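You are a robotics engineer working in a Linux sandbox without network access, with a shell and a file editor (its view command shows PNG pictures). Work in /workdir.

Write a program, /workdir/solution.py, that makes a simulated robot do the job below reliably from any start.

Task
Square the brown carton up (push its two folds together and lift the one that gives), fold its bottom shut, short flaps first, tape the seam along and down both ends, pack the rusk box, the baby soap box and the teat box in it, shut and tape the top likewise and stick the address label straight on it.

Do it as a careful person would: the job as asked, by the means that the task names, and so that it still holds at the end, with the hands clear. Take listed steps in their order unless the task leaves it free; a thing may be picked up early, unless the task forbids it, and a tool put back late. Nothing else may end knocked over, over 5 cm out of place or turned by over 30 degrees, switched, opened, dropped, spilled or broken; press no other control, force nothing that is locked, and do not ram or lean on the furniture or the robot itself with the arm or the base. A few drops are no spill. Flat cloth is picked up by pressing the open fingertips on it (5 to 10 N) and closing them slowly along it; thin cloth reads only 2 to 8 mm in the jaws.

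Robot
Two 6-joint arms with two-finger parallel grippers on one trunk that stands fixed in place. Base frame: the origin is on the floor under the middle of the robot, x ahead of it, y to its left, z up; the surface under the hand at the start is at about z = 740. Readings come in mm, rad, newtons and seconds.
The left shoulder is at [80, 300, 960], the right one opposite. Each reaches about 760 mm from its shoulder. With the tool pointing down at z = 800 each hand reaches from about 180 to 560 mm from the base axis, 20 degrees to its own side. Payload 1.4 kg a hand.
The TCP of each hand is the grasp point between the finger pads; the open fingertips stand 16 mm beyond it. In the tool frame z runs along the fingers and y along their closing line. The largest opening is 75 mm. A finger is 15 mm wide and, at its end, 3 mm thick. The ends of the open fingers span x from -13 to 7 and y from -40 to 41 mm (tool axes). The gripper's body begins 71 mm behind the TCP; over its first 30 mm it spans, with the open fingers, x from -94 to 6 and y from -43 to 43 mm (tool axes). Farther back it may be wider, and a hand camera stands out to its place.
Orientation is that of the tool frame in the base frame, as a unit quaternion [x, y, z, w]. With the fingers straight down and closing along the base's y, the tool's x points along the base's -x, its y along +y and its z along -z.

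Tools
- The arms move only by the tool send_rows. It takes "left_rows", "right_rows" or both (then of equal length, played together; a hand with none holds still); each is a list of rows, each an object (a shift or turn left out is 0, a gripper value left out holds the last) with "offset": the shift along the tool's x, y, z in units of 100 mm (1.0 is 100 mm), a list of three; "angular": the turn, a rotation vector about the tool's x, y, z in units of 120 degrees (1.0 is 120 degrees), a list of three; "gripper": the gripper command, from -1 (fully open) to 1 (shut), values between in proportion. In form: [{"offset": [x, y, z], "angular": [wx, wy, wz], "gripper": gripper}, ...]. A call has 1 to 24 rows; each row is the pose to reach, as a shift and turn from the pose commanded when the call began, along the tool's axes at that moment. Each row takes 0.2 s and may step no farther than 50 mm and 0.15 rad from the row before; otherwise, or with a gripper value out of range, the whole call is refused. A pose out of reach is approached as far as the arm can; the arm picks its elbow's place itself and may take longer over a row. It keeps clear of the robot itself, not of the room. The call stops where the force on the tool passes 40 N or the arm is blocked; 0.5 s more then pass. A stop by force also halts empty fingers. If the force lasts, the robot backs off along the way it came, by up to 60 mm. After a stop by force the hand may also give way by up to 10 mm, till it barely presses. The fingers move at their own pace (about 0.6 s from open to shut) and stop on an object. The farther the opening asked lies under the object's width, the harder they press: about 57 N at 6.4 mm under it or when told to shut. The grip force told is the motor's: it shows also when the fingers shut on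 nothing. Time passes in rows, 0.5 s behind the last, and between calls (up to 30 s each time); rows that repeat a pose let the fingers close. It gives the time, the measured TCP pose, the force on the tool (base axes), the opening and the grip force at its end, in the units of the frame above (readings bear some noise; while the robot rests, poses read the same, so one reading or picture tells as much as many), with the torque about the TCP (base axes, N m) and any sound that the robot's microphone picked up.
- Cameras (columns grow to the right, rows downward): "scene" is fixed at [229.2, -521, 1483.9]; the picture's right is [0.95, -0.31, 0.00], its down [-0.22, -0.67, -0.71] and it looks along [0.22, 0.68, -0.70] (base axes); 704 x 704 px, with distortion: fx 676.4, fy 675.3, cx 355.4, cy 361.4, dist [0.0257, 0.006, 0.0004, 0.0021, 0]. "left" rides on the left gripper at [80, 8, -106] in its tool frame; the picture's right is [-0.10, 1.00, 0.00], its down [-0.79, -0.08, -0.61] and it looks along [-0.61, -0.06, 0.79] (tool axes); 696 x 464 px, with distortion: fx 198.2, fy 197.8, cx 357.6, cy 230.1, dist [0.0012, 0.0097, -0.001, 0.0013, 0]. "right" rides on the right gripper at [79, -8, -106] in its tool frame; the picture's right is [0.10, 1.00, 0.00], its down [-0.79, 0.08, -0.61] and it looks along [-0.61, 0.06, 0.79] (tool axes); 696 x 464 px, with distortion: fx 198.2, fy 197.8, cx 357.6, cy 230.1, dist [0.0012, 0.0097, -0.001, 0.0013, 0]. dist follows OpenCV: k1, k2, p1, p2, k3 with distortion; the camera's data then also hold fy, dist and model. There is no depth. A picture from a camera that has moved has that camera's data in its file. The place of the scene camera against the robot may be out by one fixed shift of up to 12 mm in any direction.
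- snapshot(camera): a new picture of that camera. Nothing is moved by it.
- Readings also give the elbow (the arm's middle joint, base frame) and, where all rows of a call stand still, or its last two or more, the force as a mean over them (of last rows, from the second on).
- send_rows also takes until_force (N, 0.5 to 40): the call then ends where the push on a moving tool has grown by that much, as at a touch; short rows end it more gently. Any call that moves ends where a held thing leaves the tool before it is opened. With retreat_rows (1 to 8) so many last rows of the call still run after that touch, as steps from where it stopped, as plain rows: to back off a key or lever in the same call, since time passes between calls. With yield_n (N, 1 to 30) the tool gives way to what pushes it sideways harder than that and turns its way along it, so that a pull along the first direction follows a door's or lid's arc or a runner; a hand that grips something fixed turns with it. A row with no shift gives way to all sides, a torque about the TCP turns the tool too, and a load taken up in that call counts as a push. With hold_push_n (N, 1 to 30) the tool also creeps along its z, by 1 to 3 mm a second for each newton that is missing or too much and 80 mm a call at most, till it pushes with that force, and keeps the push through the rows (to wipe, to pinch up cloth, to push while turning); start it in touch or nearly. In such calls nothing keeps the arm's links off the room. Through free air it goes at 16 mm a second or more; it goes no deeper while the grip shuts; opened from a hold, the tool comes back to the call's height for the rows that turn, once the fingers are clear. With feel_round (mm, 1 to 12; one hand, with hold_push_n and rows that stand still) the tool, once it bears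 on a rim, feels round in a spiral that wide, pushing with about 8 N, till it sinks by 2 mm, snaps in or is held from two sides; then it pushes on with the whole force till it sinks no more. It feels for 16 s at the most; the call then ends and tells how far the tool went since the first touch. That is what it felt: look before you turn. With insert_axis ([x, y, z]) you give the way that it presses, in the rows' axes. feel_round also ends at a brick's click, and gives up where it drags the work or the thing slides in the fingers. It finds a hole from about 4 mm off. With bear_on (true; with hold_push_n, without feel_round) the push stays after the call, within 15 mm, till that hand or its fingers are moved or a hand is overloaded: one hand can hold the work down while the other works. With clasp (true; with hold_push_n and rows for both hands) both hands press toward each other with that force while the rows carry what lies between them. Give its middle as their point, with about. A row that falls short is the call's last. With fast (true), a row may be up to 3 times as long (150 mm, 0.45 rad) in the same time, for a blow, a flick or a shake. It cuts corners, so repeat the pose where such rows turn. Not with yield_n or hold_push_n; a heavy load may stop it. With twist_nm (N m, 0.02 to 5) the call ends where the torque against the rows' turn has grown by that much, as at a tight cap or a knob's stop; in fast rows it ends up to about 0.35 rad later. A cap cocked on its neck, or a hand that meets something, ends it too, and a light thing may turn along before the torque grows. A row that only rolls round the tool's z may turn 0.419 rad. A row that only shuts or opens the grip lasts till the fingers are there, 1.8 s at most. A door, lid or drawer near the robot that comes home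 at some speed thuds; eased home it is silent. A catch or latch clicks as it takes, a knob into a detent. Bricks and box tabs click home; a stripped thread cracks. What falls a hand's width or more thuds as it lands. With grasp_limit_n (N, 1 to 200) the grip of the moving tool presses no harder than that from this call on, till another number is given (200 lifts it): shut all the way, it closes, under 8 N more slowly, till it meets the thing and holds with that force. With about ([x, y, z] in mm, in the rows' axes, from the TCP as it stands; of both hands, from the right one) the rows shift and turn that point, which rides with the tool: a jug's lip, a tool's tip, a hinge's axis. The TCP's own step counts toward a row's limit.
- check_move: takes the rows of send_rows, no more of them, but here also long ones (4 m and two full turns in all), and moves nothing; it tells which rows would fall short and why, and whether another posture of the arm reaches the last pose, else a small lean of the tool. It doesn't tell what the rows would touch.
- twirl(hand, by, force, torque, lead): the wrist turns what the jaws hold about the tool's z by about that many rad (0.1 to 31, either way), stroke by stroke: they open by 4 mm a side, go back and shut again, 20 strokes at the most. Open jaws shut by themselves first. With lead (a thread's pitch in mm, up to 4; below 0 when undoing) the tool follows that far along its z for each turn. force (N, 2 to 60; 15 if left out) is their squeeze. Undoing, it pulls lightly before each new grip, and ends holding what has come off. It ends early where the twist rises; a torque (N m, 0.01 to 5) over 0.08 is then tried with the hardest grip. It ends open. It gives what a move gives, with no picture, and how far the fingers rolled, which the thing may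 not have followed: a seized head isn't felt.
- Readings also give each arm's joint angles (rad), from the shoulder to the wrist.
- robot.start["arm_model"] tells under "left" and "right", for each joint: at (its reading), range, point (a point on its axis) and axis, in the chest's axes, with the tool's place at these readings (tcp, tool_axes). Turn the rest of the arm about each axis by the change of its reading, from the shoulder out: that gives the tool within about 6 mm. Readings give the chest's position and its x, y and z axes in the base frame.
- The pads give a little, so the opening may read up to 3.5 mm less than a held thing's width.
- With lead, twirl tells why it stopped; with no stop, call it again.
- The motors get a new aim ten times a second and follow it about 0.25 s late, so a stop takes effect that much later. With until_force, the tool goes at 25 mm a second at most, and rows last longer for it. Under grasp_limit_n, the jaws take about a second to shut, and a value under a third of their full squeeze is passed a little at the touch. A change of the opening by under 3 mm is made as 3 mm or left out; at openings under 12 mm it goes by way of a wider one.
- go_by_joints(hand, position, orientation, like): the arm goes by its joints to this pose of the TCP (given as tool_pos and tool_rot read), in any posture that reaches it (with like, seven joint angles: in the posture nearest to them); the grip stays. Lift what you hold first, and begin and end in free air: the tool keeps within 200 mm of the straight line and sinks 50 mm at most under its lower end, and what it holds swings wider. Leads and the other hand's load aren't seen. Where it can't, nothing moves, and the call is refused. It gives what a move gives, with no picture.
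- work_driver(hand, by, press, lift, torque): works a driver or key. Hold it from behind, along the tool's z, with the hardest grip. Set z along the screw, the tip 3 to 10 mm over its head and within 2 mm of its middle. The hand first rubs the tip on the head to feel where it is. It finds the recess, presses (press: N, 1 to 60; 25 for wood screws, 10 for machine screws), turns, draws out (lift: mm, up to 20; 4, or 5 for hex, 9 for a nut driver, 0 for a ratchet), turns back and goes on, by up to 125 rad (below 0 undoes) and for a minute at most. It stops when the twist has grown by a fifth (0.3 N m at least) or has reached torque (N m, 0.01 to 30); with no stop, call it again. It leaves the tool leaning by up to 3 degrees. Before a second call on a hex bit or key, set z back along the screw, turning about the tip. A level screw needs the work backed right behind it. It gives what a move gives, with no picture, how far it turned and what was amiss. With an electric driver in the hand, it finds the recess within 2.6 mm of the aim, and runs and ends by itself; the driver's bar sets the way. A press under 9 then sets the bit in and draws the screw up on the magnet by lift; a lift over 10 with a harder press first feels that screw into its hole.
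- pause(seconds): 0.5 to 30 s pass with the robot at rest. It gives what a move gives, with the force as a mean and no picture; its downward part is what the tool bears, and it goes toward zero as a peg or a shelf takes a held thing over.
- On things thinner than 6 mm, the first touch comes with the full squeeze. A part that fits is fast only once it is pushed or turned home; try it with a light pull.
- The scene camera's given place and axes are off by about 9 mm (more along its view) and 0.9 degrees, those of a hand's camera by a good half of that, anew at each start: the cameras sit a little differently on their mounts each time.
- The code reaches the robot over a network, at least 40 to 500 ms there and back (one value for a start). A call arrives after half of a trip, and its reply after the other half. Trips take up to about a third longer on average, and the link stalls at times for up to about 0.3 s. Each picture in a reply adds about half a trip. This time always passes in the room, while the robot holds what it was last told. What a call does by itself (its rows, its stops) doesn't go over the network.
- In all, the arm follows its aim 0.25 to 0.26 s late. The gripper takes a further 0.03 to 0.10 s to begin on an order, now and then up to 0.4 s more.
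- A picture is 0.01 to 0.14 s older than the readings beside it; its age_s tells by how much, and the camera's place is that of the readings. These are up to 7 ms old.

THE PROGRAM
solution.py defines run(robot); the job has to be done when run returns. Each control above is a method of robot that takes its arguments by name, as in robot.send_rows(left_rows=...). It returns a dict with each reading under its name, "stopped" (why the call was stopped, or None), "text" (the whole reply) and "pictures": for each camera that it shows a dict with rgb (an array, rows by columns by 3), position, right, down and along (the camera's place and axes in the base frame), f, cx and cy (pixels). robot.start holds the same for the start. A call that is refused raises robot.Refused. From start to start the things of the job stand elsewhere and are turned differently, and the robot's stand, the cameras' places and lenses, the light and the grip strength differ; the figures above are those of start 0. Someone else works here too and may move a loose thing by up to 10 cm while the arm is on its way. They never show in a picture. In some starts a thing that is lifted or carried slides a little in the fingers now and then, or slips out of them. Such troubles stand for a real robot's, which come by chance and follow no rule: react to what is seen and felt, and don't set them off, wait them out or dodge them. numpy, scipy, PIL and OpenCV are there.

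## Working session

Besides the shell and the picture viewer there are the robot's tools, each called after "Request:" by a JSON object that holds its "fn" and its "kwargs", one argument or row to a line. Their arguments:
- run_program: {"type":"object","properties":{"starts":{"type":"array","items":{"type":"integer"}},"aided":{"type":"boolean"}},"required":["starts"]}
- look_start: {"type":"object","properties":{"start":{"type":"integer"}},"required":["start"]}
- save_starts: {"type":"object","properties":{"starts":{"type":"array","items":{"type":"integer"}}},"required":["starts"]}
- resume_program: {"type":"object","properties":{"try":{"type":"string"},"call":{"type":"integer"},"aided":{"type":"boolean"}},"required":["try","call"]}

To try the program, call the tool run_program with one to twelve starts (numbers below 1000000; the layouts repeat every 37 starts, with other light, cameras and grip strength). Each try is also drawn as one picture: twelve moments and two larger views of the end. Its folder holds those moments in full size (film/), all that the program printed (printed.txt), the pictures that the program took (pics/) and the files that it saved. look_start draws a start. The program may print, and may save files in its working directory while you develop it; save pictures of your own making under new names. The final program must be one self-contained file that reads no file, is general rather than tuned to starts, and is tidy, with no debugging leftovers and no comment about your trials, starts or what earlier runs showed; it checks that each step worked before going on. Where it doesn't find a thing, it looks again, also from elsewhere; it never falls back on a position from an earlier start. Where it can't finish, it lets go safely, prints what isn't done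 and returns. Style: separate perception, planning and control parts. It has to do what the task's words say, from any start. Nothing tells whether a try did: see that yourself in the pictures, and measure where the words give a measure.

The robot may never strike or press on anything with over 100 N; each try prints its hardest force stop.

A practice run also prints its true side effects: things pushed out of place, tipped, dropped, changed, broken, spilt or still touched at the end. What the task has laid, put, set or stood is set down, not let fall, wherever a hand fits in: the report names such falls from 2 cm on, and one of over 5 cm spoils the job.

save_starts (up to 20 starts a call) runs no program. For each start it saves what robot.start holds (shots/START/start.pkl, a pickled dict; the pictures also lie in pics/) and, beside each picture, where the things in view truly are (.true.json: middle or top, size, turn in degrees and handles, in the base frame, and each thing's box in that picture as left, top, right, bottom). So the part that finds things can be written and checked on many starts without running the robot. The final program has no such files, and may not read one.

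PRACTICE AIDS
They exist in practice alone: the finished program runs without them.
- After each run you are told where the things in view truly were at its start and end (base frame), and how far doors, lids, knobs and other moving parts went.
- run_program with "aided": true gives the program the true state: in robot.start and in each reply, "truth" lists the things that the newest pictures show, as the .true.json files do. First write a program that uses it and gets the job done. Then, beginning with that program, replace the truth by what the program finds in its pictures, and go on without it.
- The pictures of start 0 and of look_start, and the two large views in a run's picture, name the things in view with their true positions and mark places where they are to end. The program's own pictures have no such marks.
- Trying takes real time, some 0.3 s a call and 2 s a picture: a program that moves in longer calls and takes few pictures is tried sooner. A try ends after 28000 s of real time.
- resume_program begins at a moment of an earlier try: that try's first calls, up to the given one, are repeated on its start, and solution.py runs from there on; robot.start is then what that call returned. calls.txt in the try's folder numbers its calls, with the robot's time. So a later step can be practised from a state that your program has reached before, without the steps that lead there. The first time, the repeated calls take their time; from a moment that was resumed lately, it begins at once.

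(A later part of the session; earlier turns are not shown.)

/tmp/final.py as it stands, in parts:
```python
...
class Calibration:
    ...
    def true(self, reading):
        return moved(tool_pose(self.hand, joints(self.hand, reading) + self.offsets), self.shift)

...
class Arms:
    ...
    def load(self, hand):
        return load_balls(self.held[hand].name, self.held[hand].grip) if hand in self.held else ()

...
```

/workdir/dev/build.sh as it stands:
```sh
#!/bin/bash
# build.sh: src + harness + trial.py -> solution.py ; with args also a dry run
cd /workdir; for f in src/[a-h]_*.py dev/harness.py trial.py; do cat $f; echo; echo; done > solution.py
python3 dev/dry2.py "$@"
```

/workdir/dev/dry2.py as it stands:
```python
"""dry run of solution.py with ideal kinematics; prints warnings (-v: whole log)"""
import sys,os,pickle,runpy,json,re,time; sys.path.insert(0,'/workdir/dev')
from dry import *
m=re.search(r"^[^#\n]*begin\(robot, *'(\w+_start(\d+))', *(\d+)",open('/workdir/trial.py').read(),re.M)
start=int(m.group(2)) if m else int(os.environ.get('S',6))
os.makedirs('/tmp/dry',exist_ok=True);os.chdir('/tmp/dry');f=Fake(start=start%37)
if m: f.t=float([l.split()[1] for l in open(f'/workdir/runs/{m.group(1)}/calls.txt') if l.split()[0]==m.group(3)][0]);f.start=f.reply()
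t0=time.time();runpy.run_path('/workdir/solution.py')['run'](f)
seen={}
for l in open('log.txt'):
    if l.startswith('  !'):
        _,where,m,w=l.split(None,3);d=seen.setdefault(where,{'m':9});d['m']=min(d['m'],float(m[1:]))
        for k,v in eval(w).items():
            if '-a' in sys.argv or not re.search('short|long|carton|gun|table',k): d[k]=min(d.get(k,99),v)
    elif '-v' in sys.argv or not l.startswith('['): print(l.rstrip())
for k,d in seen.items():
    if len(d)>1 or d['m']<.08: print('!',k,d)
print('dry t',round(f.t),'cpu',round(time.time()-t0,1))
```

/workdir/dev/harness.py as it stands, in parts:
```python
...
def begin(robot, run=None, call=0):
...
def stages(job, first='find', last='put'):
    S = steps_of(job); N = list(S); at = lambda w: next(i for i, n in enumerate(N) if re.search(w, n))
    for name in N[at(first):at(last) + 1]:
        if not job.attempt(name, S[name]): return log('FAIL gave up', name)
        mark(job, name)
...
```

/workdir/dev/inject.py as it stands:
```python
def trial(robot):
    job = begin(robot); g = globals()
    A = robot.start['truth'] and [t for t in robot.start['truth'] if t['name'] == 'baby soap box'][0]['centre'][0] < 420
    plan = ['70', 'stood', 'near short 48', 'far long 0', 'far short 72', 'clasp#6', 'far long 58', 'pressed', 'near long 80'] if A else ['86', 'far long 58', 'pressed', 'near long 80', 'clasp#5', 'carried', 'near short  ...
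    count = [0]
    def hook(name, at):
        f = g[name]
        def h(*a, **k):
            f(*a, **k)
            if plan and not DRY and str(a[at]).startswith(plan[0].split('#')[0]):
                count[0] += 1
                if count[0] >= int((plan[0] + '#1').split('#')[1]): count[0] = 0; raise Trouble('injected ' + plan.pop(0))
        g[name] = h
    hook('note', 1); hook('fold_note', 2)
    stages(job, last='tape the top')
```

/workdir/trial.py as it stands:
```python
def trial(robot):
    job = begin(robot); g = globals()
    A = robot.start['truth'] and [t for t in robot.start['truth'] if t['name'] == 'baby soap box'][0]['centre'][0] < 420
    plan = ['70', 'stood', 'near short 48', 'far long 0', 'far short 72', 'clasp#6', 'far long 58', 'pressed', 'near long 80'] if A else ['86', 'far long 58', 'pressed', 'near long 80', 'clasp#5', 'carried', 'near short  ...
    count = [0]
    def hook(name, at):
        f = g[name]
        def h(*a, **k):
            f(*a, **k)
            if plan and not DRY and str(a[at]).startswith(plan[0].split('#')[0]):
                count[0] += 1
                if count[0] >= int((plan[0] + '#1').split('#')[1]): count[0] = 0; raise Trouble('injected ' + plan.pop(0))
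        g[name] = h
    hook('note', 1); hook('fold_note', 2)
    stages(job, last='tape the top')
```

```bash
cd /workdir && cat src/g_job.py
```

```text
# ---------------------------------------------------- the steps of the job

class Job:
    def __init__(self, robot):
        self.room = Room()
        self.arms = Arms(robot, self.room)
        self.eyes = Eyes(self.arms)
        self.layout, self.is_retry = None, False

    def approach(self, hand, name, standoff, jaws, spread=LOOSE):
        """Takes a hand near a thing and looks again from there, since the thing may have been moved meanwhile."""
        for _ in range(3):
            before = self.eyes.pose_of(name)
            self.arms.travel(hand, standoff(), jaws)
            if near(before, self.eyes.find(name, hand, spread, here=True), 15, 0.15):
                self.arms.travel(hand, standoff(), jaws)
                return
        raise Trouble(f"the {name} does not stay in its place")

    def reach_for(self, hand, name, grip, back, jaws, spread=LOOSE):
        """Brings a hand along its fingers to the pose grip() at a thing; where the thing is gone by then, it begins anew."""
        last = np.eye(4)
        for _ in range(3):
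            self.approach(hand, name, lambda: eased(hand, backed(grip(), back)), jaws, spread)
            standoff, T = self.arms.aim[hand], grip()
            self.arms.line(hand, T, step=12)
            if near(last, T, 8, 0.08) or self.eyes.is_in_place(name, hand, spread):
                return T
            self.arms.line(hand, standoff, step=12)
            last = T
        raise Trouble(f"the {name} does not stay in its place")

    def shut_on(self, hand, what, width, tolerance, force=200):
        self.arms.grip(hand, 0, grasp_limit_n=force)
        if not DRY and abs(self.arms.opening[hand] - width) > tolerance:
            raise Trouble(f"the jaws did not get the {what}")

    def take_gun(self, grip):
        """Grips the tape gun; close to the robot's stand the hand leans away from it, and the gun rights itself in the jaws."""
        def leaning_grip():
            poses = [self.eyes.pose_of("gun") @ pose(grip[:3, 3], rot(X, roll) @ grip[:3, :3]) for roll in range(0, 22, 3)]
            return max(poses, key=lambda T: min(self.layout.room_by_stand(T), 17))

        T = self.reach_for(RIGHT, "gun", leaning_grip, 82, GUN_JAWS)
        self.shut_on(RIGHT, "tape gun", 22, 4 + 26 * abs(T[2, 1]))
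        log('gun roll', round(T[2, 1], 2), self.arms.opening[RIGHT])
        self.arms.take_up(RIGHT, "gun", grip)

    def let_go(self, hand, place):
        held = self.arms.held.pop(hand)
        self.room.place(held.name, place)
        self.arms.grip(hand, max(self.arms.opening[hand] + 8, GUN_JAWS))

    def set_down(self, hand, place):
        arms, name, T = self.arms, self.arms.held[hand].name, eased(hand, place @ self.arms.held[hand].grip)
        arms.travel(hand, eased(hand, raised(T, 55)), step=25, turn=0.12)
        arms.lower(hand, T)
        self.let_go(hand, place)
        arms.line(hand, eased(hand, backed(arms.aim[hand], 80)), step=15)
        if not near(self.eyes.find(name, hand, here=True), place, 25, 0.25):
            raise Trouble(f"the {name} does not lie where it was put")

    def back_off(self):
        """Takes the hands clear of the work and puts back what they carry, or notes where it fell."""
        arms = self.arms
        for hand in HANDS[::-1]:
            if hand in arms.held and arms.opening[hand] < arms.held[hand].width - 6:
                lost = arms.held.pop(hand)
                self.room.lay_out(lost.name, shadow(arms.read[hand] @ inv(lost.grip)))
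            with suppress(Trouble):
                arms.withdraw(hand)
        for hand in sorted(HANDS[::-1], key=arms.held.__contains__) * 2:
            with suppress(Trouble):
                if hand in arms.held and arms.held[hand].name != "label":
                    self.set_down(hand, arms.held[hand].origin)
                arms.park(hand)

    def attempt(self, what, step):
        """Does a step, beginning it anew after a trouble; tells whether it was done."""
        for count in range(4):
            self.is_retry = count > 0
            try:
                step()
                return True
            except Trouble as trouble:
                print(f"Trying to {what}: {trouble}")
                trouble_note(self, trouble)
                self.back_off()
        return False

    def raise_fold(self, F, angles, effort=1.0):
        """Leads the right fold along its arc; tells how far the fingertips lag behind, in the axes of F."""
        arms, way = self.arms, [fold_lift(F, deg) for deg in angles]
        arms.line(RIGHT, [arms.leaning(RIGHT, T, [(effort * fold_load(F, deg), tip_of(T))]) for deg, T in zip(angles, way)], step=7)
        fold_note(self, F, angles[-1])
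        return (tip_of(way[-1]) - tip_of(arms.read[RIGHT])) @ F[:3, :3] * (not DRY)

    def open_folds(self, F):
        """Pushes the folds together and lifts the right one till the layers part; tells where the carton proved to be."""
        arms = self.arms
        F = raised(F, arms.feel_down(RIGHT, fold_lift(F, 0, 14, -1)) * (not DRY) + 1)
        log('table', F[2, 3])
        for height, effort in ((-2, 1.2), (-4, 1.2), (0, 1.2), (-6, 1.3), (-2, 1.4), (2, 1.3)):
            G = raised(F, height)
            arms.settle(RIGHT, fold_lift(G, 2, 10))
            lag = self.raise_fold(G, (2,), effort)
            if lag[1] > -26:
                G = G @ pose(-Y * (lag[1] + 7))
                if self.raise_fold(G, (2, 10, 20), effort)[1] > -22 and -15 < self.raise_fold(G, (28, 36), effort)[1] < 3:
                    return G
                arms.line(RIGHT, [fold_lift(G, deg) for deg in (20, 10, 4)], step=8)
            arms.line(RIGHT, fold_lift(G, 2, 14), step=8)
        raise Trouble("the carton does not open")

    def bar_left_fold(self, F):
        """Sets the left fingertips against the fold, first nudging the flat carton away from the feeder; tells its place."""
        arms = self.arms
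        arms.travel(LEFT, eased(LEFT, fold_stop(F, 10, 50, 0)), jaws=0)
        F = raised(F, arms.feel_down(LEFT, fold_stop(F, 10, 0, 0)) * (not DRY))
        log('table', F[2, 3])
        arms.line(LEFT, [fold_stop(F, 10, 2, 0), fold_stop(F, -max(self.feeder_overlap(), 8), 2, 0)], step=6)
        F = F @ pose(Y * (F[:3, 1] @ (tip_of(arms.read[LEFT]) - tip_of(fold_stop(F, 0, 0, 0)))))
        fold_note(self, F, 0)
        stop = fold_stop(F, 3, 0)
        arms.line(LEFT, [fold_stop(F, 5, 8, 0), fold_stop(F, 4, 10), raised(stop, -2)], step=6)
        arms.line(LEFT, arms.leaning(LEFT, stop, [(F[:3, :3] @ (0, -8, -11), tip_of(stop))]), step=6)
        return raised(F, TABLE - F[2, 3])

    def feeder_overlap(self):
        """How far the flat carton has to go from the feeder for the left hand to lean between them."""
        aside = app(inv(footing(self.room.carton)), self.room.things["feeder"][0][:3, 3])[1]
        return np.clip(92 + HALF_LENGTH + FEEDER[1] / 2 - aside, 0, 27) * (aside > HALF_LENGTH)

    def drag(self, name, goal, points, force):
        """Fingertips press on a thing, each hand's at its point, and take it over the table toward a goal."""
        arms, start, aims = self.arms, self.eyes.pose_of(name), {}
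        way = [between(start, goal, f) for f in np.linspace(0, 1, 6)]
        touches = {hand: best_touch(hand, pad_touches(hand, goal, point), way, self.room.blocks(but=(name, "table")), 20)
                   for hand, point in points.items()}
        for hand, T in touches.items():
            arms.travel(hand, eased(hand, raised(start @ T, 35)), jaws=0)
        for hand, T in touches.items():
            higher = arms.feel_down(hand, start @ T, step=3) * (not DRY)
            log('higher', hand, round(higher, 1))
            path = [raised(G @ T, higher) for G in way]
            pull = 0.45 * unit(tip_of(path[-1]) - tip_of(path[0]))
            aims[hand] = [arms.leaning(hand, U, [(force * (pull * (U is not path[0]) - Z), tip_of(U))]) for U in path]
        arms.lines(aims, step=8, turn=0.06)
        self.room.place(name, goal)
        note(self, "slid", "slid" + name[:3])
        arms.lines({hand: [arms.read[hand], eased(hand, raised(arms.read[hand], 50))] for hand in points}, step=10)

    def slide(self, name, goal, is_fine, points, force, spread=LOOSE):
        """Drags a thing toward a goal till it is seen in a place that is fine."""
        for _ in range(4):
            self.drag(name, goal, points, force)
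            self.arms.park(RIGHT)
            if is_fine(self.eyes.find(name, LEFT, spread)):
                return
        raise Trouble(f"the {name} does not slide into its place")

    def make_room(self):
        """Moves aside the boxes that lie where the carton is to go, and brings the carton to where it can be opened."""
        def has_room(C):
            F = C @ inv(lying_pose(np.eye(4), 2))
            log('open', ints(list(layout.opening_margins(F))))
            return layout.can_open(F) and min(layout.opening_margins(F)) > 0

        layout = self.layout
        for name in filter(layout.is_in_the_way, GOODS):
            self.arms.park(RIGHT)
            self.pick(name)
            self.set_down(LEFT, layout.aside(self.arms.held[LEFT]))
        if not layout.can_open(footing(self.room.carton)):
            self.arms.park(RIGHT)
            self.eyes.find("carton", LEFT)
            self.slide("carton", lying_pose(layout.flat, 2), has_room, FLAT_POINTS, 9)

    def square_up(self):
        """Opens the flat carton and bends it on beyond square, since it springs back."""
        arms, carton = self.arms, self.room.carton
        if carton.skew < 80:
            self.eyes.tell_apart([(lying_pose(shadow(footing(carton)), deg), 90 - deg) for deg in range(2, 83, 10)])
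        ajar = 88 - carton.skew
        arms.travel(LEFT, eased(LEFT, fold_stop(footing(carton), 10, 50, 0)), jaws=0)
        self.approach(RIGHT, "carton", lambda: fold_lift(footing(carton), ajar, 14 + self.feeder_overlap(), 80), 0)
        F = self.bar_left_fold(footing(carton))
        if ajar < 12:
            F, ajar = self.open_folds(F), 45
        else:
            arms.settle(RIGHT, fold_lift(F, ajar, 12))
        carton.pose, carton.skew = lying_pose(F, 50), 40.0
        self.raise_fold(F, np.linspace(ajar, 70, 5))
        if self.raise_fold(F, (78, 86))[2] > 9:
            raise Trouble("the fold slipped from the fingers")
        arms.line(LEFT, [fold_stop(F, 3, 8), fold_stop(F, 30, 70), eased(LEFT, fold_stop(F, 170, 170))], step=20)
        self.raise_fold(F, (93, 100))
        self.raise_fold(F, (112, 124, 138))
        self.raise_fold(F, (124, 112, 100, 90), 0.3)
        arms.line(RIGHT, fold_lift(F, 90, 25, 50), step=12)
        carton.pose, carton.skew = lying_pose(F, 82), 8.0
        fold_note(self, F, 90)
        arms.park(RIGHT)
        self.eyes.find("carton", LEFT, LYING)
        if abs(carton.skew) > 22:
            raise Trouble("the carton does not stay square")

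    def stand_on_top(self):
        """Lifts the lying carton by a bottom flap and stands it on its open top."""
        arms, carton = self.arms, self.room.carton
        if self.is_retry:
            self.eyes.tell_apart([(carton.pose, carton.skew), (self.layout.standing, carton.skew)])
            if carton.pose[2, 2] > 0.5:
                return
        self.reach_for(LEFT, "carton", lambda: roof_hook(carton.squared_about("far long"), 0), 45, 50, LYING)
        start, end = carton.squared_about("far long"), self.layout.standing
        arms.line(LEFT, [roof_hook(start, deg) for deg in (TIPPED / 2, TIPPED)], jaws=16, step=10)
        self.shut_on(LEFT, "flap", CARD, 2.3)
        arms.line(LEFT, [roof_pinch(C) for C in way_onto_top(start, end)], step=12, turn=0.08)
        carton.pose = end @ inv(start) @ carton.pose
        note(self, "down")
        arms.grip(LEFT, 40)
        arms.line(LEFT, backed(roof_pinch(end), 45), step=12)
        note(self, "stood")

    def hold_far_short_flap(self, goal, drag):
        """Pinches the far short flap, and drags the carton to the goal by it if need be."""
        arms, carton = self.arms, self.room.carton
        self.reach_for(RIGHT, "carton", lambda: far_short_pinch(carton.squared_about("far short"), carton.flaps["far short"]), 45, 50, OPEN)
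        self.shut_on(RIGHT, "flap", CARD, 2.3)
        if drag:
            way = [between(carton.pose, goal, f) for f in np.linspace(0, 1, 6)]
            arms.line(RIGHT, [far_short_pinch(C, carton.flaps["far short"]) for C in way], step=12, turn=0.07)
            carton.pose = goal
            note(self, "dragged")
            self.eyes.find("carton", LEFT, OPEN)

    def carry(self, goal):
        """Takes the carton by the near short flap as well, pulls it square and sets it down, keeping hold."""
        carton = self.room.carton
        self.pinch(LEFT, near_short_pinch(carton.squared_about("near short"), carton.flaps["near short"]))
        note(self, "pinched")
        way = [raised(between(carton.pose, goal, f), 8) for f in np.linspace(0, 1, 6)] + [goal]
        self.arms.lines({LEFT: [*map(near_short_pinch, way, np.linspace(carton.flaps["near short"], -10, len(way)))],
                         RIGHT: [*map(far_short_pinch, way, np.linspace(carton.flaps["far short"], 10, len(way)))]}, step=12, turn=0.07)
        carton.pose, carton.skew, carton.flaps["far short"] = goal, 0.0, 10
        note(self, "carried", "carried")

    def pinch(self, hand, T, opening=50):
        """Takes a flap between the jaws."""
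        self.arms.travel(hand, eased(hand, backed(T, 45)), jaws=opening)
        self.arms.line(hand, T, step=12)
        self.shut_on(hand, "flap", CARD, 2.3)

    def push_flap(self, hand, side, push, angles, held_at):
        """One hand pushes a flap over while the other steadies the carton by its pinch."""
        arms, C, holder = self.arms, self.room.carton.pose, OTHER[hand]
        for deg in angles:
            given = (tip_of(arms.read[holder]) - tip_of(held_at)) * (1, 1, 0) * (not DRY)
            T = moved(push(C, deg), given)
            (force, _), = load = flap_load(C, side, deg, T)
            miss = arms.servo(hand, T, load, along={holder: arms.leaning(holder, held_at, [(-force * (1, 1, 0), tip_of(held_at))])})
            note(self, f"{side} {deg} miss {miss:.0f}", deg == angles[-1] and side.replace(" ", "_"))
            if miss > (9 if deg == angles[-1] else 15) and not DRY:
                raise Trouble(f"the {side} flap does not give")
            self.room.carton.bend(side, deg)

    def fold_near_short_flap(self):
        """Begins with both short flaps in the jaws, and bends the near one so far in that it stays shut."""
        arms, C = self.arms, self.room.carton.pose
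        arms.line(LEFT, near_short_fork(C, -5), jaws=FORK, step=5)
        self.push_flap(LEFT, "near short", near_short_fork, (16, 32, 48, 64, 80), far_short_pinch(C, 10))
        arms.bias[LEFT] *= 0
        arms.line(LEFT, moved(near_short_fork(C, 82), -C[:3, 0] * FORK / 3), step=5)
        arms.line(LEFT, near_short_push(C, 84), jaws=0, turn=0.12)
< truncated lines 276-308 >
...p(LEFT, 14)
        self.arms.line(LEFT, backed(long_pinch(carton.pose, side, carton.flaps[side]), 37), step=12)
        note(self, "left it", side.replace(" ", "_"))

    def press(self, hand, T, force, **pace):
        self.arms.line(hand, self.arms.leaning(hand, T, [(-Z * force, tip_of(T))]), **{"step": 8, **pace})

    def hold_far_long_flap(self):
        C = self.room.carton.pose
        self.arms.travel(RIGHT, far_long_press(C, HANDED_OVER, 30), jaws=0)
        self.press(RIGHT, far_long_press(C, HANDED_OVER), 6)
        note(self, "pressed")

    def fold_near_long_flap(self):
        """Begins with the right fingertips on the far long flap, and leaves both long flaps ajar over the short ones."""
        carton, C = self.room.carton, self.room.carton.pose
        self.press(RIGHT, far_long_press(C, 90), 10)
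        carton.bend("far long", 90)
        self.pinch(LEFT, long_pinch(C, "near long", carton.flaps["near long"]))
        note(self, "pinched")
        self.roll_long_flap("near long", 80)
        self.roll_long_flap("near long", SPRUNG)
        self.leave_long_flap("near long")
        self.arms.line(RIGHT, [far_long_press(C, deg) for deg in (75, 60, 45)] + [far_long_press(C, 45, 45)], step=10)
        carton.flaps["far long"] = 45

    def hold_seam(self):
        """Presses both long flaps shut with the left fingertips."""
        arms, carton = self.arms, self.room.carton
        arms.park(RIGHT)
        if not carton.taped:
            carton.flaps.update({side: min(carton.flaps[side], 50) for side in ("near long", "far long")})
        self.approach(LEFT, "carton", lambda: raised(seam_hold(carton.pose, SPRUNG)[0], 40), 75, AJAR)
        for deg in (SPRUNG, 50, 62, 75, 90):
            T, opening = seam_hold(carton.pose, deg)
            self.press(LEFT, T, 13 * sind(deg) * (deg > SPRUNG), jaws=opening)
            note(self, f"landing {deg}")
        carton.flaps.update({"near long": 90, "far long": 90})
        note(self, "held", "held")

    def gun_aim(self, roller, nose, force=np.zeros(3)):
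        """The right hand's aim for a roller that exerts this force; both in the carton's frame."""
        C = self.room.carton.pose
        G = gun_at(C, roller + self.gun_offset, nose)
        loads = [(Z * GUN_WEIGHT, app(G, GUN_CENTRE)), (C[:3, :3] @ force, app(G, ROLLER))]
        return self.arms.leaning(RIGHT, G @ GUN_WORK_GRIP, loads)

    def roller_place(self):
        return app(inv(self.room.carton.pose) @ self.arms.read[RIGHT] @ inv(GUN_WORK_GRIP), ROLLER)

    def roll_tape(self, stops):
        """Rolls from stop to stop; each reading corrects the surface's place and the pull that the tape needs."""
        for start, stop in zip(stops, stops[1:]):
            aims = []
            for s in np.linspace(start, stop, 2 + int(abs(stop - start) / 12))[1:]:
                roller, normal, ahead = seam_path(s)
                aims.append(self.gun_aim(roller, seam_nose(s), self.pull * ahead - seam_pressure(s) * normal))
            self.arms.line(RIGHT, aims, step=7, turn=0.1)
            error = (self.roller_place() - roller - self.gun_offset) * (not DRY)
            self.pull = np.clip(self.pull - 0.12 * error @ ahead, -2, 3)
            if max(abs(normal)) > 0.99:
                self.gun_offset = np.clip(self.gun_offset + 0.7 * (error @ normal) * normal, -18, 18)
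            gun_note(self, f"s{stop} e{error @ ahead:.0f},{error @ normal:.0f} p{self.pull:.1f}")
            if error @ ahead < -28:
                raise Trouble("the roller is stuck")

    def roll_over_edge(self, s):
        """Goes straight on from s till the roller sinks over the edge, which tells where the next face is."""
        roller, normal, ahead = seam_path(s)
        level = self.roller_place() @ normal
        for run in range(10, 54, 7):
            self.arms.line(RIGHT, self.gun_aim(roller + run * ahead, seam_nose(s + run), self.pull * ahead - 4.5 * normal), step=7, turn=0.1)
            sunk = np.clip(level - self.roller_place() @ normal, 0, ROLLER_RADIUS)
            gun_note(self, f"edge {s + run} sunk {sunk:.0f}")
            if sunk > 6 and not DRY or DRY and run > 20:
                beyond = abs(ahead) @ (END, 0, TOP) + np.sqrt(sunk * (2 * ROLLER_RADIUS - sunk))
                self.gun_offset += ((self.roller_place() - self.gun_offset) @ ahead - beyond) * ahead * (not DRY)
                return
        raise Trouble("the tape gun does not get over the carton's edge")

    def bring_gun(self):
        """Takes the tape gun to where the tape begins, and makes sure that it has not slid in the jaws on the way."""
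        self.gun_offset, self.pull = np.zeros(3), 0.0
        self.take_gun(GUN_WORK_GRIP)
        before = self.eyes.gun_hub()
        self.arms.lift(RIGHT, 120)
        self.arms.travel(RIGHT, moved(self.gun_aim(*TAPE_STANDOFF), self.room.carton.pose[:3, :3] @ (12, 0, 30)))
        self.arms.line(RIGHT, self.gun_aim(*TAPE_STANDOFF), step=7)
        after = self.eyes.gun_hub()
        log('hub', (before & after).sum() / (before | after).sum())
        if not DRY and (before & after).sum() < 0.88 * (before | after).sum():
            raise Trouble("the tape gun has slid in the jaws")

    def tape_seam(self):
        arms, C = self.arms, self.room.carton.pose
        arms.line(RIGHT, self.gun_aim(seam_path(TAPE_START)[0] + 10 * X, 20), step=7)
        self.roll_tape((TAPE_START, TAPE_START, -157, -142))
        self.roll_over_edge(-142)
        self.gun_offset += 5 * Z
        self.roll_tape((-122, -118, -105, -80, -40))
        self.room.carton.taped = True
        arms.line(LEFT, raised(seam_hold(C)[0], 50), step=10)
        arms.travel(LEFT, side_hold(C, 30), jaws=0)
        self.press(LEFT, side_hold(C), 12)
        note(self, "side")
        self.roll_tape((-40, 20, 70, 96))
        self.roll_over_edge(96)
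        self.roll_tape((132, 140, 152, 166, TAPE_END))
        arms.heard.clear()
        arms.line(RIGHT, [self.gun_aim(*roller) for roller in TAPE_CUT], step=12)
        if not DRY and not any("snap" in sound for sound in arms.heard):
            raise Trouble("the tape did not part")
        arms.line(LEFT, side_hold(C, 40), step=10)

    def tumble(self, way, axle):
        """Clasps the carton between the fingertips, at both ends of an axle across it, and takes it along way(its pose)."""
        arms, carton, slack = self.arms, self.room.carton, 0.0
        normals = {hand: SIDE[hand] * Y for hand in HANDS}

        def aim(hand, C, out, push=0):
            T = C @ moved(touches[hand], normals[hand] * out)
            return arms.leaning(hand, T, [(-push * C[:3, :3] @ normals[hand], tip_of(T))])

        for _ in range(3):
            before = carton.pose
            touches = {hand: best_touch(hand, wall_touches(before, axle, n), [before @ pose(20 * n), *way(before)],
                                        self.room.blocks(but=("carton",))) for hand, n in normals.items()}
            for hand in HANDS[::-1]:
                self.approach(hand, "carton", lambda: aim(hand, carton.pose, 20), 0, SHUT)
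            if near(before, carton.pose, 12, 0.1):
                break
        arms.lines({hand: aim(hand, carton.pose, 2) for hand in HANDS}, step=8)
        for C in [carton.pose] * 2 + way(carton.pose):
            arms.lines({hand: aim(hand, C, slack, 9) for hand in HANDS}, step=10, turn=0.1)
            beyond = np.mean([normals[hand] @ (tip_of(inv(C) @ arms.read[hand]) - tip_of(touches[hand])) for hand in HANDS])
            slack += 0.7 * (beyond - slack) * (not DRY)
            carton.pose = C
            note(self, f"clasp {beyond:.0f}"); tumble_note(self, C)
            if slack < -14:
                raise Trouble("the carton is not between the hands")
        arms.lines({hand: aim(hand, C, slack + 2) for hand in HANDS}, step=4)
        arms.lines({hand: aim(hand, C, 22) for hand in HANDS}, step=10)

    def turn_over(self):
        """Two quarter turns, by way of the far short wall onto the taped bottom."""
        carton = self.room.carton
        if self.is_retry:
            self.eyes.tell_apart([(settled(carton.pose, quarters), 0.0) for quarters in range(3)])
        if carton.pose[2, 2] > 0.5:
            self.tumble(self.layout.way_to_packing, -10 * Z)
            carton.pose = settled(carton.pose, 1)
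            self.eyes.find("carton", RIGHT, SHUT)
        if carton.pose[2, 2] > -0.5:
            self.tumble(partial(way_upright, self.layout.packing), -28 * Z)
            carton.pose = settled(carton.pose, 2)
        self.arms.park(RIGHT)
        self.room.carton = Carton(self.eyes.find("carton", LEFT, SHUT) @ pose((0, 0, 0), rot(Y, 180)), False)

    def pick(self, name):
        """Lifts a box, first sliding it out where it is hemmed in or too far for an upright hand."""
        def checked_grip():
            if layout.room_to_grip(name, self.eyes.pose_of(name), grip) < 0:
                raise Trouble(f"there is no room for the fingers round the {name}")
            return self.eyes.pose_of(name) @ grip

        def has_room(T):
            return layout.room_to_grip(name, T, layout.best_grip(name, T)) > 4

        layout, size = self.layout, GOODS[name]
        if not has_room(self.eyes.pose_of(name)) and not has_room(self.eyes.find(name, LEFT)):
            self.slide(name, layout.in_the_open(name), has_room, {LEFT: Z * size[2] / 2}, 5)
        grip = layout.best_grip(name, self.eyes.pose_of(name))
        log('pick', name, grip[2, :2].round(2), round(layout.room_to_grip(name, self.eyes.pose_of(name), grip)))
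        self.reach_for(LEFT, name, checked_grip, 82, 75)
        self.shut_on(LEFT, name, size[1] - 1, 4 + size[2] * abs(grip[2, 1]), force=10)
        self.arms.take_up(LEFT, name, grip)
        self.arms.lift(LEFT, 80)

    def stow(self, name):
        """Sets the held box down in the carton."""
        arms, carton, way = self.arms, self.room.carton, stowing_way(name)
        self.reach_for(LEFT, "carton", lambda: eased(LEFT, carton.pose @ way[0]), 42, None, OPEN)
        way = [arms.aim[LEFT]] + [eased(LEFT, carton.pose @ T) for T in way[1:]]
        arms.line(LEFT, way[1:-1], step=15)
        arms.lower(LEFT, way[-1])
        note(self, "down", name.split()[0], "left")
        self.let_go(LEFT, carton.pose @ berth(name))
        arms.line(LEFT, way[::-1] + [eased(LEFT, raised(way[0], 42))], step=15)

    def pack(self, name):
        self.pick(name)
        self.stow(name)
        if (abs(inv(self.room.carton.pose) @ self.eyes.find(name, LEFT, here=True))[:2, 3] > (HALF_LENGTH, HALF_WIDTH)).any():
            raise Trouble(f"the {name} is not in the carton")

    def fold_end(self):
        """Folds the flaps that are not folded yet."""
        carton = self.room.carton
        goal = self.layout.bottom if carton.other_end_open else self.layout.top
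        for name in () if carton.other_end_open else GOODS:
            self.room.take_out(name)
        carton.flaps.update(carton.creased)
        for hand in (RIGHT, LEFT, RIGHT) if self.is_retry else (RIGHT,):
            self.arms.park(OTHER[hand])
            self.eyes.find("carton", hand, BENT if self.is_retry else OPEN)
        if carton.flaps["far long"] < 20:
            near_is_open = carton.flaps["near short"] < 55
            self.hold_far_short_flap(goal, not (carton.other_end_open and near_is_open))
            if near_is_open:
                self.carry(goal)
                self.fold_near_short_flap()
            self.fold_far_flaps()
        else:
            self.hold_far_long_flap()
        self.fold_near_long_flap()

    def is_taped(self):
        self.eyes.find("carton", LEFT, SHUT)
        for hand, line, normal in TAPE_LINES:
            self.arms.park(OTHER[hand])
            if not self.eyes.sees_tape(hand, line, normal):
                return False
        return True

    def tape_end(self):
        if self.room.carton.taped and self.is_taped():
            return
        self.hold_seam()
        self.bring_gun()
        self.tape_seam()
        self.set_down(RIGHT, self.layout.gun_rest)
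        if not self.is_taped():
            raise Trouble("the tape does not cover the seam and both ends")

    def take_label(self):
        """Peels the label off its feeder, first sliding the carton out of the hand's way."""
        def has_room(C):
            return min(self.layout.labelling_margins(C)) > 5

        arms, C = self.arms, self.room.carton.pose
        arms.park(RIGHT)
        if not has_room(C):
            self.slide("carton", best_place(C, self.layout.labelling_margins, 25), has_room, LID_POINTS, 10, SHUT)
        self.reach_for(LEFT, "label", lambda: self.eyes.pose_of("label") @ LABEL_GRIP, 50, 36)
        self.shut_on(LEFT, "label", 0, 2)
        note(self, "pinched label")
        arms.line(LEFT, peeling_way(self.eyes.pose_of("label")), step=10)
        if not DRY and self.eyes.looks_white("label", LEFT):
            raise Trouble("the label did not come off its feeder")
        arms.take_up(LEFT, "label", LABEL_GRIP)
        note(self, "peeled", "peeled", "left")

    def lay_label(self):
        """Lays the label down from its free end, where the right fingertips pin it while the left ones let go."""
        arms, carton = self.arms, self.room.carton
        for _ in range(2):
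            self.approach(RIGHT, "carton", lambda: label_dab(carton.pose @ LABEL_SPOT @ pose(-50 * Y), 100, 60), 0, SHUT)
            S = carton.pose @ LABEL_SPOT
            arms.travel(LEFT, label_hold(S, 100))
        del arms.held[LEFT]
        note(self, "above", "above", "right")
        arms.line(LEFT, [label_hold(S, height) for height in (66, 50, 30, 14, 9)], step=6)
        note(self, "laid", "laid", "right")
        arms.line(RIGHT, label_dab(S, 45, 15))
        self.press(RIGHT, label_dab(S, 45), 6)
        arms.grip(LEFT, 14)
        arms.line(LEFT, [S @ pose(shift) @ LABEL_GRIP for shift in ((-19, 0, 9), (-60, 0, 14), (-80, 0, 60))], step=6)
        arms.park(LEFT)

    def stick_label(self):
        """Lays the label on the carton and dabs it on all over."""
        arms, carton = self.arms, self.room.carton
        if LEFT in arms.held:
            self.lay_label()
        else:
            self.approach(RIGHT, "carton", lambda: label_dab(carton.pose @ LABEL_SPOT, 25, 60), 50, SHUT)
        S = carton.pose @ LABEL_SPOT
        for x in (25, 0, -25, -45):
            arms.line(RIGHT, [raised(arms.read[RIGHT], 14), label_dab(S, x, 14)], jaws=50)
            self.press(RIGHT, label_dab(S, x), 7)
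        arms.line(RIGHT, label_dab(S, 0, 70))
        self.room.place("stuck label", S)
        if not near(self.eyes.find("stuck label", RIGHT), S, 30, 0.15):
            raise Trouble("the label is not straight on its spot")

    def move_gun(self, goal):
        self.take_gun(GUN_CARRY_GRIP)
        self.arms.lift(RIGHT, 55)
        self.set_down(RIGHT, goal)
        self.arms.park(RIGHT)

    def survey(self):
        self.eyes.survey()
        self.layout = Layout(self.room)
```

```bash
cd /workdir && python3 - <<'E'
import json,glob
for s in (14,17,1,33,23,24,26,27,28,29,31,32,34,35,36):
    f=sorted(glob.glob(f'shots/{s}/pics/*scene*.true.json'))
    d=json.load(open(f[0]))
    d=d if isinstance(d,list) else d.get('things',d)
    print(s,[(t['name'][:5],[round(x) for x in t.get('centre',t.get('top',[0]))][:2]) for t in d if t['name'] in('baby soap box',)])
E
sed -n 1,200p dev/harness.py | grep -n "def " 
```

```text
14 [('baby ', [391, 170])]
17 [('baby ', [441, 170])]
1 [('baby ', [467, -15])]
33 [('baby ', [542, -82])]
23 [('baby ', [492, 173])]
24 [('baby ', [441, 170])]
26 [('baby ', [491, 170])]
27 [('baby ', [491, 179])]
28 [('baby ', [444, 179])]
29 [('baby ', [441, 170])]
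31 [('baby ', [495, 173])]
32 [('baby ', [497, 170])]
34 [('baby ', [491, 220])]
35 [('baby ', [391, 220])]
36 [('baby ', [437, 176])]
6:def log(*a): builtins.print(*a, file=LOG, flush=True)
7:def ints(v): return str(np.round(v).astype(int).tolist()).replace(' ', '')
9:    def __init__(s, robot, n): s.r = robot; s.n = n; s.start = s.last = robot.start; s.Refused = robot.Refused; s.truth = {}; s.keep(robot.start)
10:    def keep(s, r):
15:    def __getattr__(s, name):
16:        def call(**k):
26:def shot(job, cam, name):
31:def true_carton(T, guess):
39:def note(job, tag='', snap=None, cam='scene'):
55:def gun_note(job, w):
59:def vision_miss(eyes, name, T):
68:def sight_note(eyes, view, name, fits): eyes.fits.append([100 * f[2] for f in fits])
70:def noted_sight(eyes, views, name, span=0, turn=0):
79:def place_note(eyes, name, hand, q, ch):
85:def noted_view(eyes, hand, target):
91:def state_of(job):
95:def mark(job, name):
98:def restore(job, st):
105:def begin(robot, run=None, call=0):
114:        def checked(paths, jaws=None, **k):
131:def things6(job):
135:def run(robot):
138:def tumble_note(job, C):
141:def things_true(job):
149:def fold_note(job, F, tag):
152:def flat_true(job):
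157:    def dry_discover(eyes, view, name):
163:def stages(job, first='find', last='put'):
168:def trouble_note(job, e):
171:def grip_note(eyes, hand, q, grip):
177:def tape_note(eyes, view, cover):
179:def push(self, hand):
188:def layout_note(T, margins): log('place', margins.__name__[:4], ints(T[:2, 3]), round(facing(T)), ints(list(margins(T))))
```

```bash
cd /workdir && python3 - <<'E'
s=open('dev/inject.py').read()
s=s.replace("    job = begin(robot); g = globals()\n","    job = begin(robot); g = globals()\n    c = [t for t in robot.start['truth'] if t['name'] == 'baby soap box'][0]['centre']\n    if not (c[0] < 443 and abs(c[1] - 170) < 2): return stages(job)\n")
open('trial.py','w').write(s)
E
dev/build.sh 2>&1 | tail -2; S=33 dev/build.sh 2>&1 | tail -2; sed -n 100,190p dev/harness.py
```

```text
! lay_label:2209 {'m': 0.35, 'l:other arm': 6}
dry t 942 cpu 16.6
! lay_label:2217 {'m': 0.7, 'l:stand': 5}
dry t 1078 cpu 29.4
    if st['job'].get('layout'): job.layout = Layout.__new__(Layout); vars(job.layout).update(st['job']['layout'], room=job.room)
    if st['carton']: job.room.carton = Carton(None, 0); job.room.carton.__dict__.update(st['carton'])
    a.bias, a.held, a.command = st['bias'], st.get('held', {}), dict(st.get('command', st['aim']))
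    for h in HANDS: a.recalibrate(h, Calibration(h, st['errors'][h]) if 'errors' in st else a.calibration[h])
    if 'doubt' in st: job.eyes.doubt = st['doubt']
def begin(robot, run=None, call=0):
    job = Job(Spy(robot, call))
    f = f'/workdir/runs/{run}/state_{call}.pkl'; job.arms.robot.job = job
    if not os.path.exists(f): f = f'/workdir/runs/{run}/st/{call}.pkl'
    if run and os.path.exists(f):
        restore(job, pickle.load(open(f, 'rb')))
    if DRY:
        if run: job.arms.robot.r.T = dict(job.arms.command); job.arms.read = dict(job.arms.aim)
        play = job.arms.play
        def checked(paths, jaws=None, **k):
            a = job.arms; n = max(map(len, paths.values())); w = {}; m = 9; keep = dict(a.read)
            for i in range(n):
                a.read.update({h: p[min(i, len(p) - 1)] for h, p in paths.items()})
                for h in paths:
                    op = dict(a.opening)
                    if (jaws or {}).get(h) is not None and i > 2: a.opening[h] = jaws[h]
                    c = a.clearance(h); a.opening = op; m = min(m, leeway(h, a.read[h]))
                    for nm, v in zip(c.names, c(joints(h, a.read[h]))[0]): w[h[0] + ':' + nm] = min(w.get(h[0] + ':' + nm, 99), v)
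            a.read = keep; w = {k: round(float(v)) for k, v in w.items() if v < 8}
            if w or m < .06:
                f = sys._getframe()
                while not isinstance(f.f_locals.get('self'), Job) and f.f_code.co_name != 'trial': f = f.f_back
                log(f'  ! {f.f_code.co_name}:{f.f_lineno} m{m:.2f} {w}')
            return play(paths, jaws, **k)
        job.arms.play = checked
    return job
def things6(job):
    for k, c, size, yaw in (('rusk box', (286, 178, 760), (125, 55, 40), -86), ('baby soap box', (391, 177, 756), (85, 55, 32), -88), ('teat box', (388, 361, 760), (90, 48, 40), 9), ('feeder', (546, 190, 777), (118, 120, 75), 0), ('label', (520, 190, 815), (114, 76, 1), 0), ('gun', (414, -451, 769), SIZES['gun'], -6)):
        job.room.things[k] = block(pose(c, rot(Z, yaw)), size)
    job.room.things['instructions'] = block(pose((712, -66, 872), rot(Y, 28)), (6, 420, 300))
def run(robot):
    try: trial(robot)
    except Exception as e: log("FAIL", repr(e), *[f"{f.name}:{f.lineno}" for f in traceback.extract_tb(e.__traceback__)[3:]])
def tumble_note(job, C):
    T = job.arms.robot.now
    if not DRY: log('    ', *[k + ints(app(inv(C), T[k]['centre'])) for k in ('left wall', 'right wall', 'back wall', 'brown carton') if k in T])
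def things_true(job):
    T = job.arms.robot.truth; l = T['address label']; T.setdefault('label feeder', dict(l, centre=np.add(l['centre'], 26 * toward(l['yaw'] + 90) - 38 * Z), size=(120, 118, 75)))
    for k, name in (('rusk box',) * 2, ('baby soap box',) * 2, ('teat box',) * 2, ('feeder', 'label feeder'), ('label', 'address label')):
        job.room.things[k] = block(pose(T[name]['centre'], rot(Z, T[name]['yaw'])), T[name]['size'])
    F = job.room.things['feeder'][0] @ pose((0, 0, 0), rot(Z, 90))
    job.room.things['instructions'] = block(F @ pose((166, -256, 95), rot(Y, 28)), (6, 420, 300))
    job.room.things['gun'] = block(F @ pose((-132, -650, -8)), SIZES['gun'])

def fold_note(job, F, tag):
    a = job.arms; T = a.robot.now; c = T.get('brown carton', {}); w = next((abs(T[k]['now'] - o) for k, o in (('left wall', 0), ('right wall', 0), ('back wall', 180)) if k in T), 0)
    log(f'[{a.robot.t:.0f}]', tag, f'L{ints(tip_of(a.read[LEFT]) - tip_of(fold_stop(F, 0, 0)))}F{ints(a.push(LEFT)[1:])}' if tag < 75 else '', f'Re{ints(tip_of(a.read[RIGHT]) - tip_of(fold_lift(F, tag)))}F{ints(a.push(RIGHT)[1:])}', f'w{w:.0f} t{c.get("tilt")}', ints(app(inv(F), c['centre'])) if c else '', c.get('yaw'))
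def flat_true(job):
    T = job.arms.robot.truth; c = T.get('brown carton')
    F = pose((*c['centre'][:2], TABLE), rot(Z, c['yaw'] + 90)) if c else pose((T['right wall']['centre'][0], T['right wall']['centre'][1] + 185, TABLE))
    job.room.carton = Carton(lying_pose(F, 2), True); job.room.carton.skew = 88.0
if DRY:
    def dry_discover(eyes, view, name):
        r = eyes.room; T = eyes.arms.robot.truth; at = lambda t, d=0: pose((*t['centre'][:2], TABLE), rot(Z, t['yaw'] + d)); F = at(T['brown carton'], 90)
        r.lay_out(name, F if name == 'carton' else at(T['address label'], 90) if name == 'label' else at(T[name]) if name in GOODS else F @ pose((63, -443, 0), rot(Z, 12))); return True
    Eyes.discover = dry_discover
    Eyes.is_in_place = lambda *a: True

def stages(job, first='find', last='put'):
    S = steps_of(job); N = list(S); at = lambda w: next(i for i, n in enumerate(N) if re.search(w, n))
    for name in N[at(first):at(last) + 1]:
        if not job.attempt(name, S[name]): return log('FAIL gave up', name)
        mark(job, name)
def trouble_note(job, e):
    log(f'TROUBLE @{job.arms.robot.n}', str(e)[:150], *[f"{f.name}:{f.lineno}" for f in traceback.extract_tb(e.__traceback__)[1:]])
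    if not DRY: shot(job, 'scene', f'trouble{job.arms.robot.n}')
def grip_note(eyes, hand, q, grip):
    a = eyes.arms; h = a.held[hand]; t = next((v for k, v in a.robot.now.items() if k.endswith(h.name)), None); T = a.read[hand]
    e = lambda g: ints(T[:3, :3].T @ (t['centre'] - (T @ inv(g))[:3, 3])) if t and not DRY else ''
    c = change_from(np.eye(4), inv(grip) @ h.grip); eyes.fits.clear()
    log(f'@{a.robot.n} grip {h.name[:4]} q{100 * q:.0f} slide', ints(c[[0, 2, 4]]), 'miss', e(h.grip), '>', e(grip))

def tape_note(eyes, view, cover):
    if not DRY: log(f'@{view.n} tape {view.hand[0]} {cover:.2f}')
def push(self, hand):
    """The force that the fingertips exert, reckoned from how far the joints trail their aims."""
    q = joints(hand, self.read[hand])
    weight = 1 / np.array([1, 1, 1, 0.15, 0.15, 0.15])
    torque = (joints(hand, self.aim[hand]) - q) * JOINT_STIFFNESS
    return np.linalg.lstsq(jacobian(hand, q, tip_of(self.read[hand])) * weight[:, None], torque * weight, rcond=None)[0]


Arms.push = push
def layout_note(T, margins): log('place', margins.__name__[:4], ints(T[:2, 3]), round(facing(T)), ints(list(margins(T))))
```

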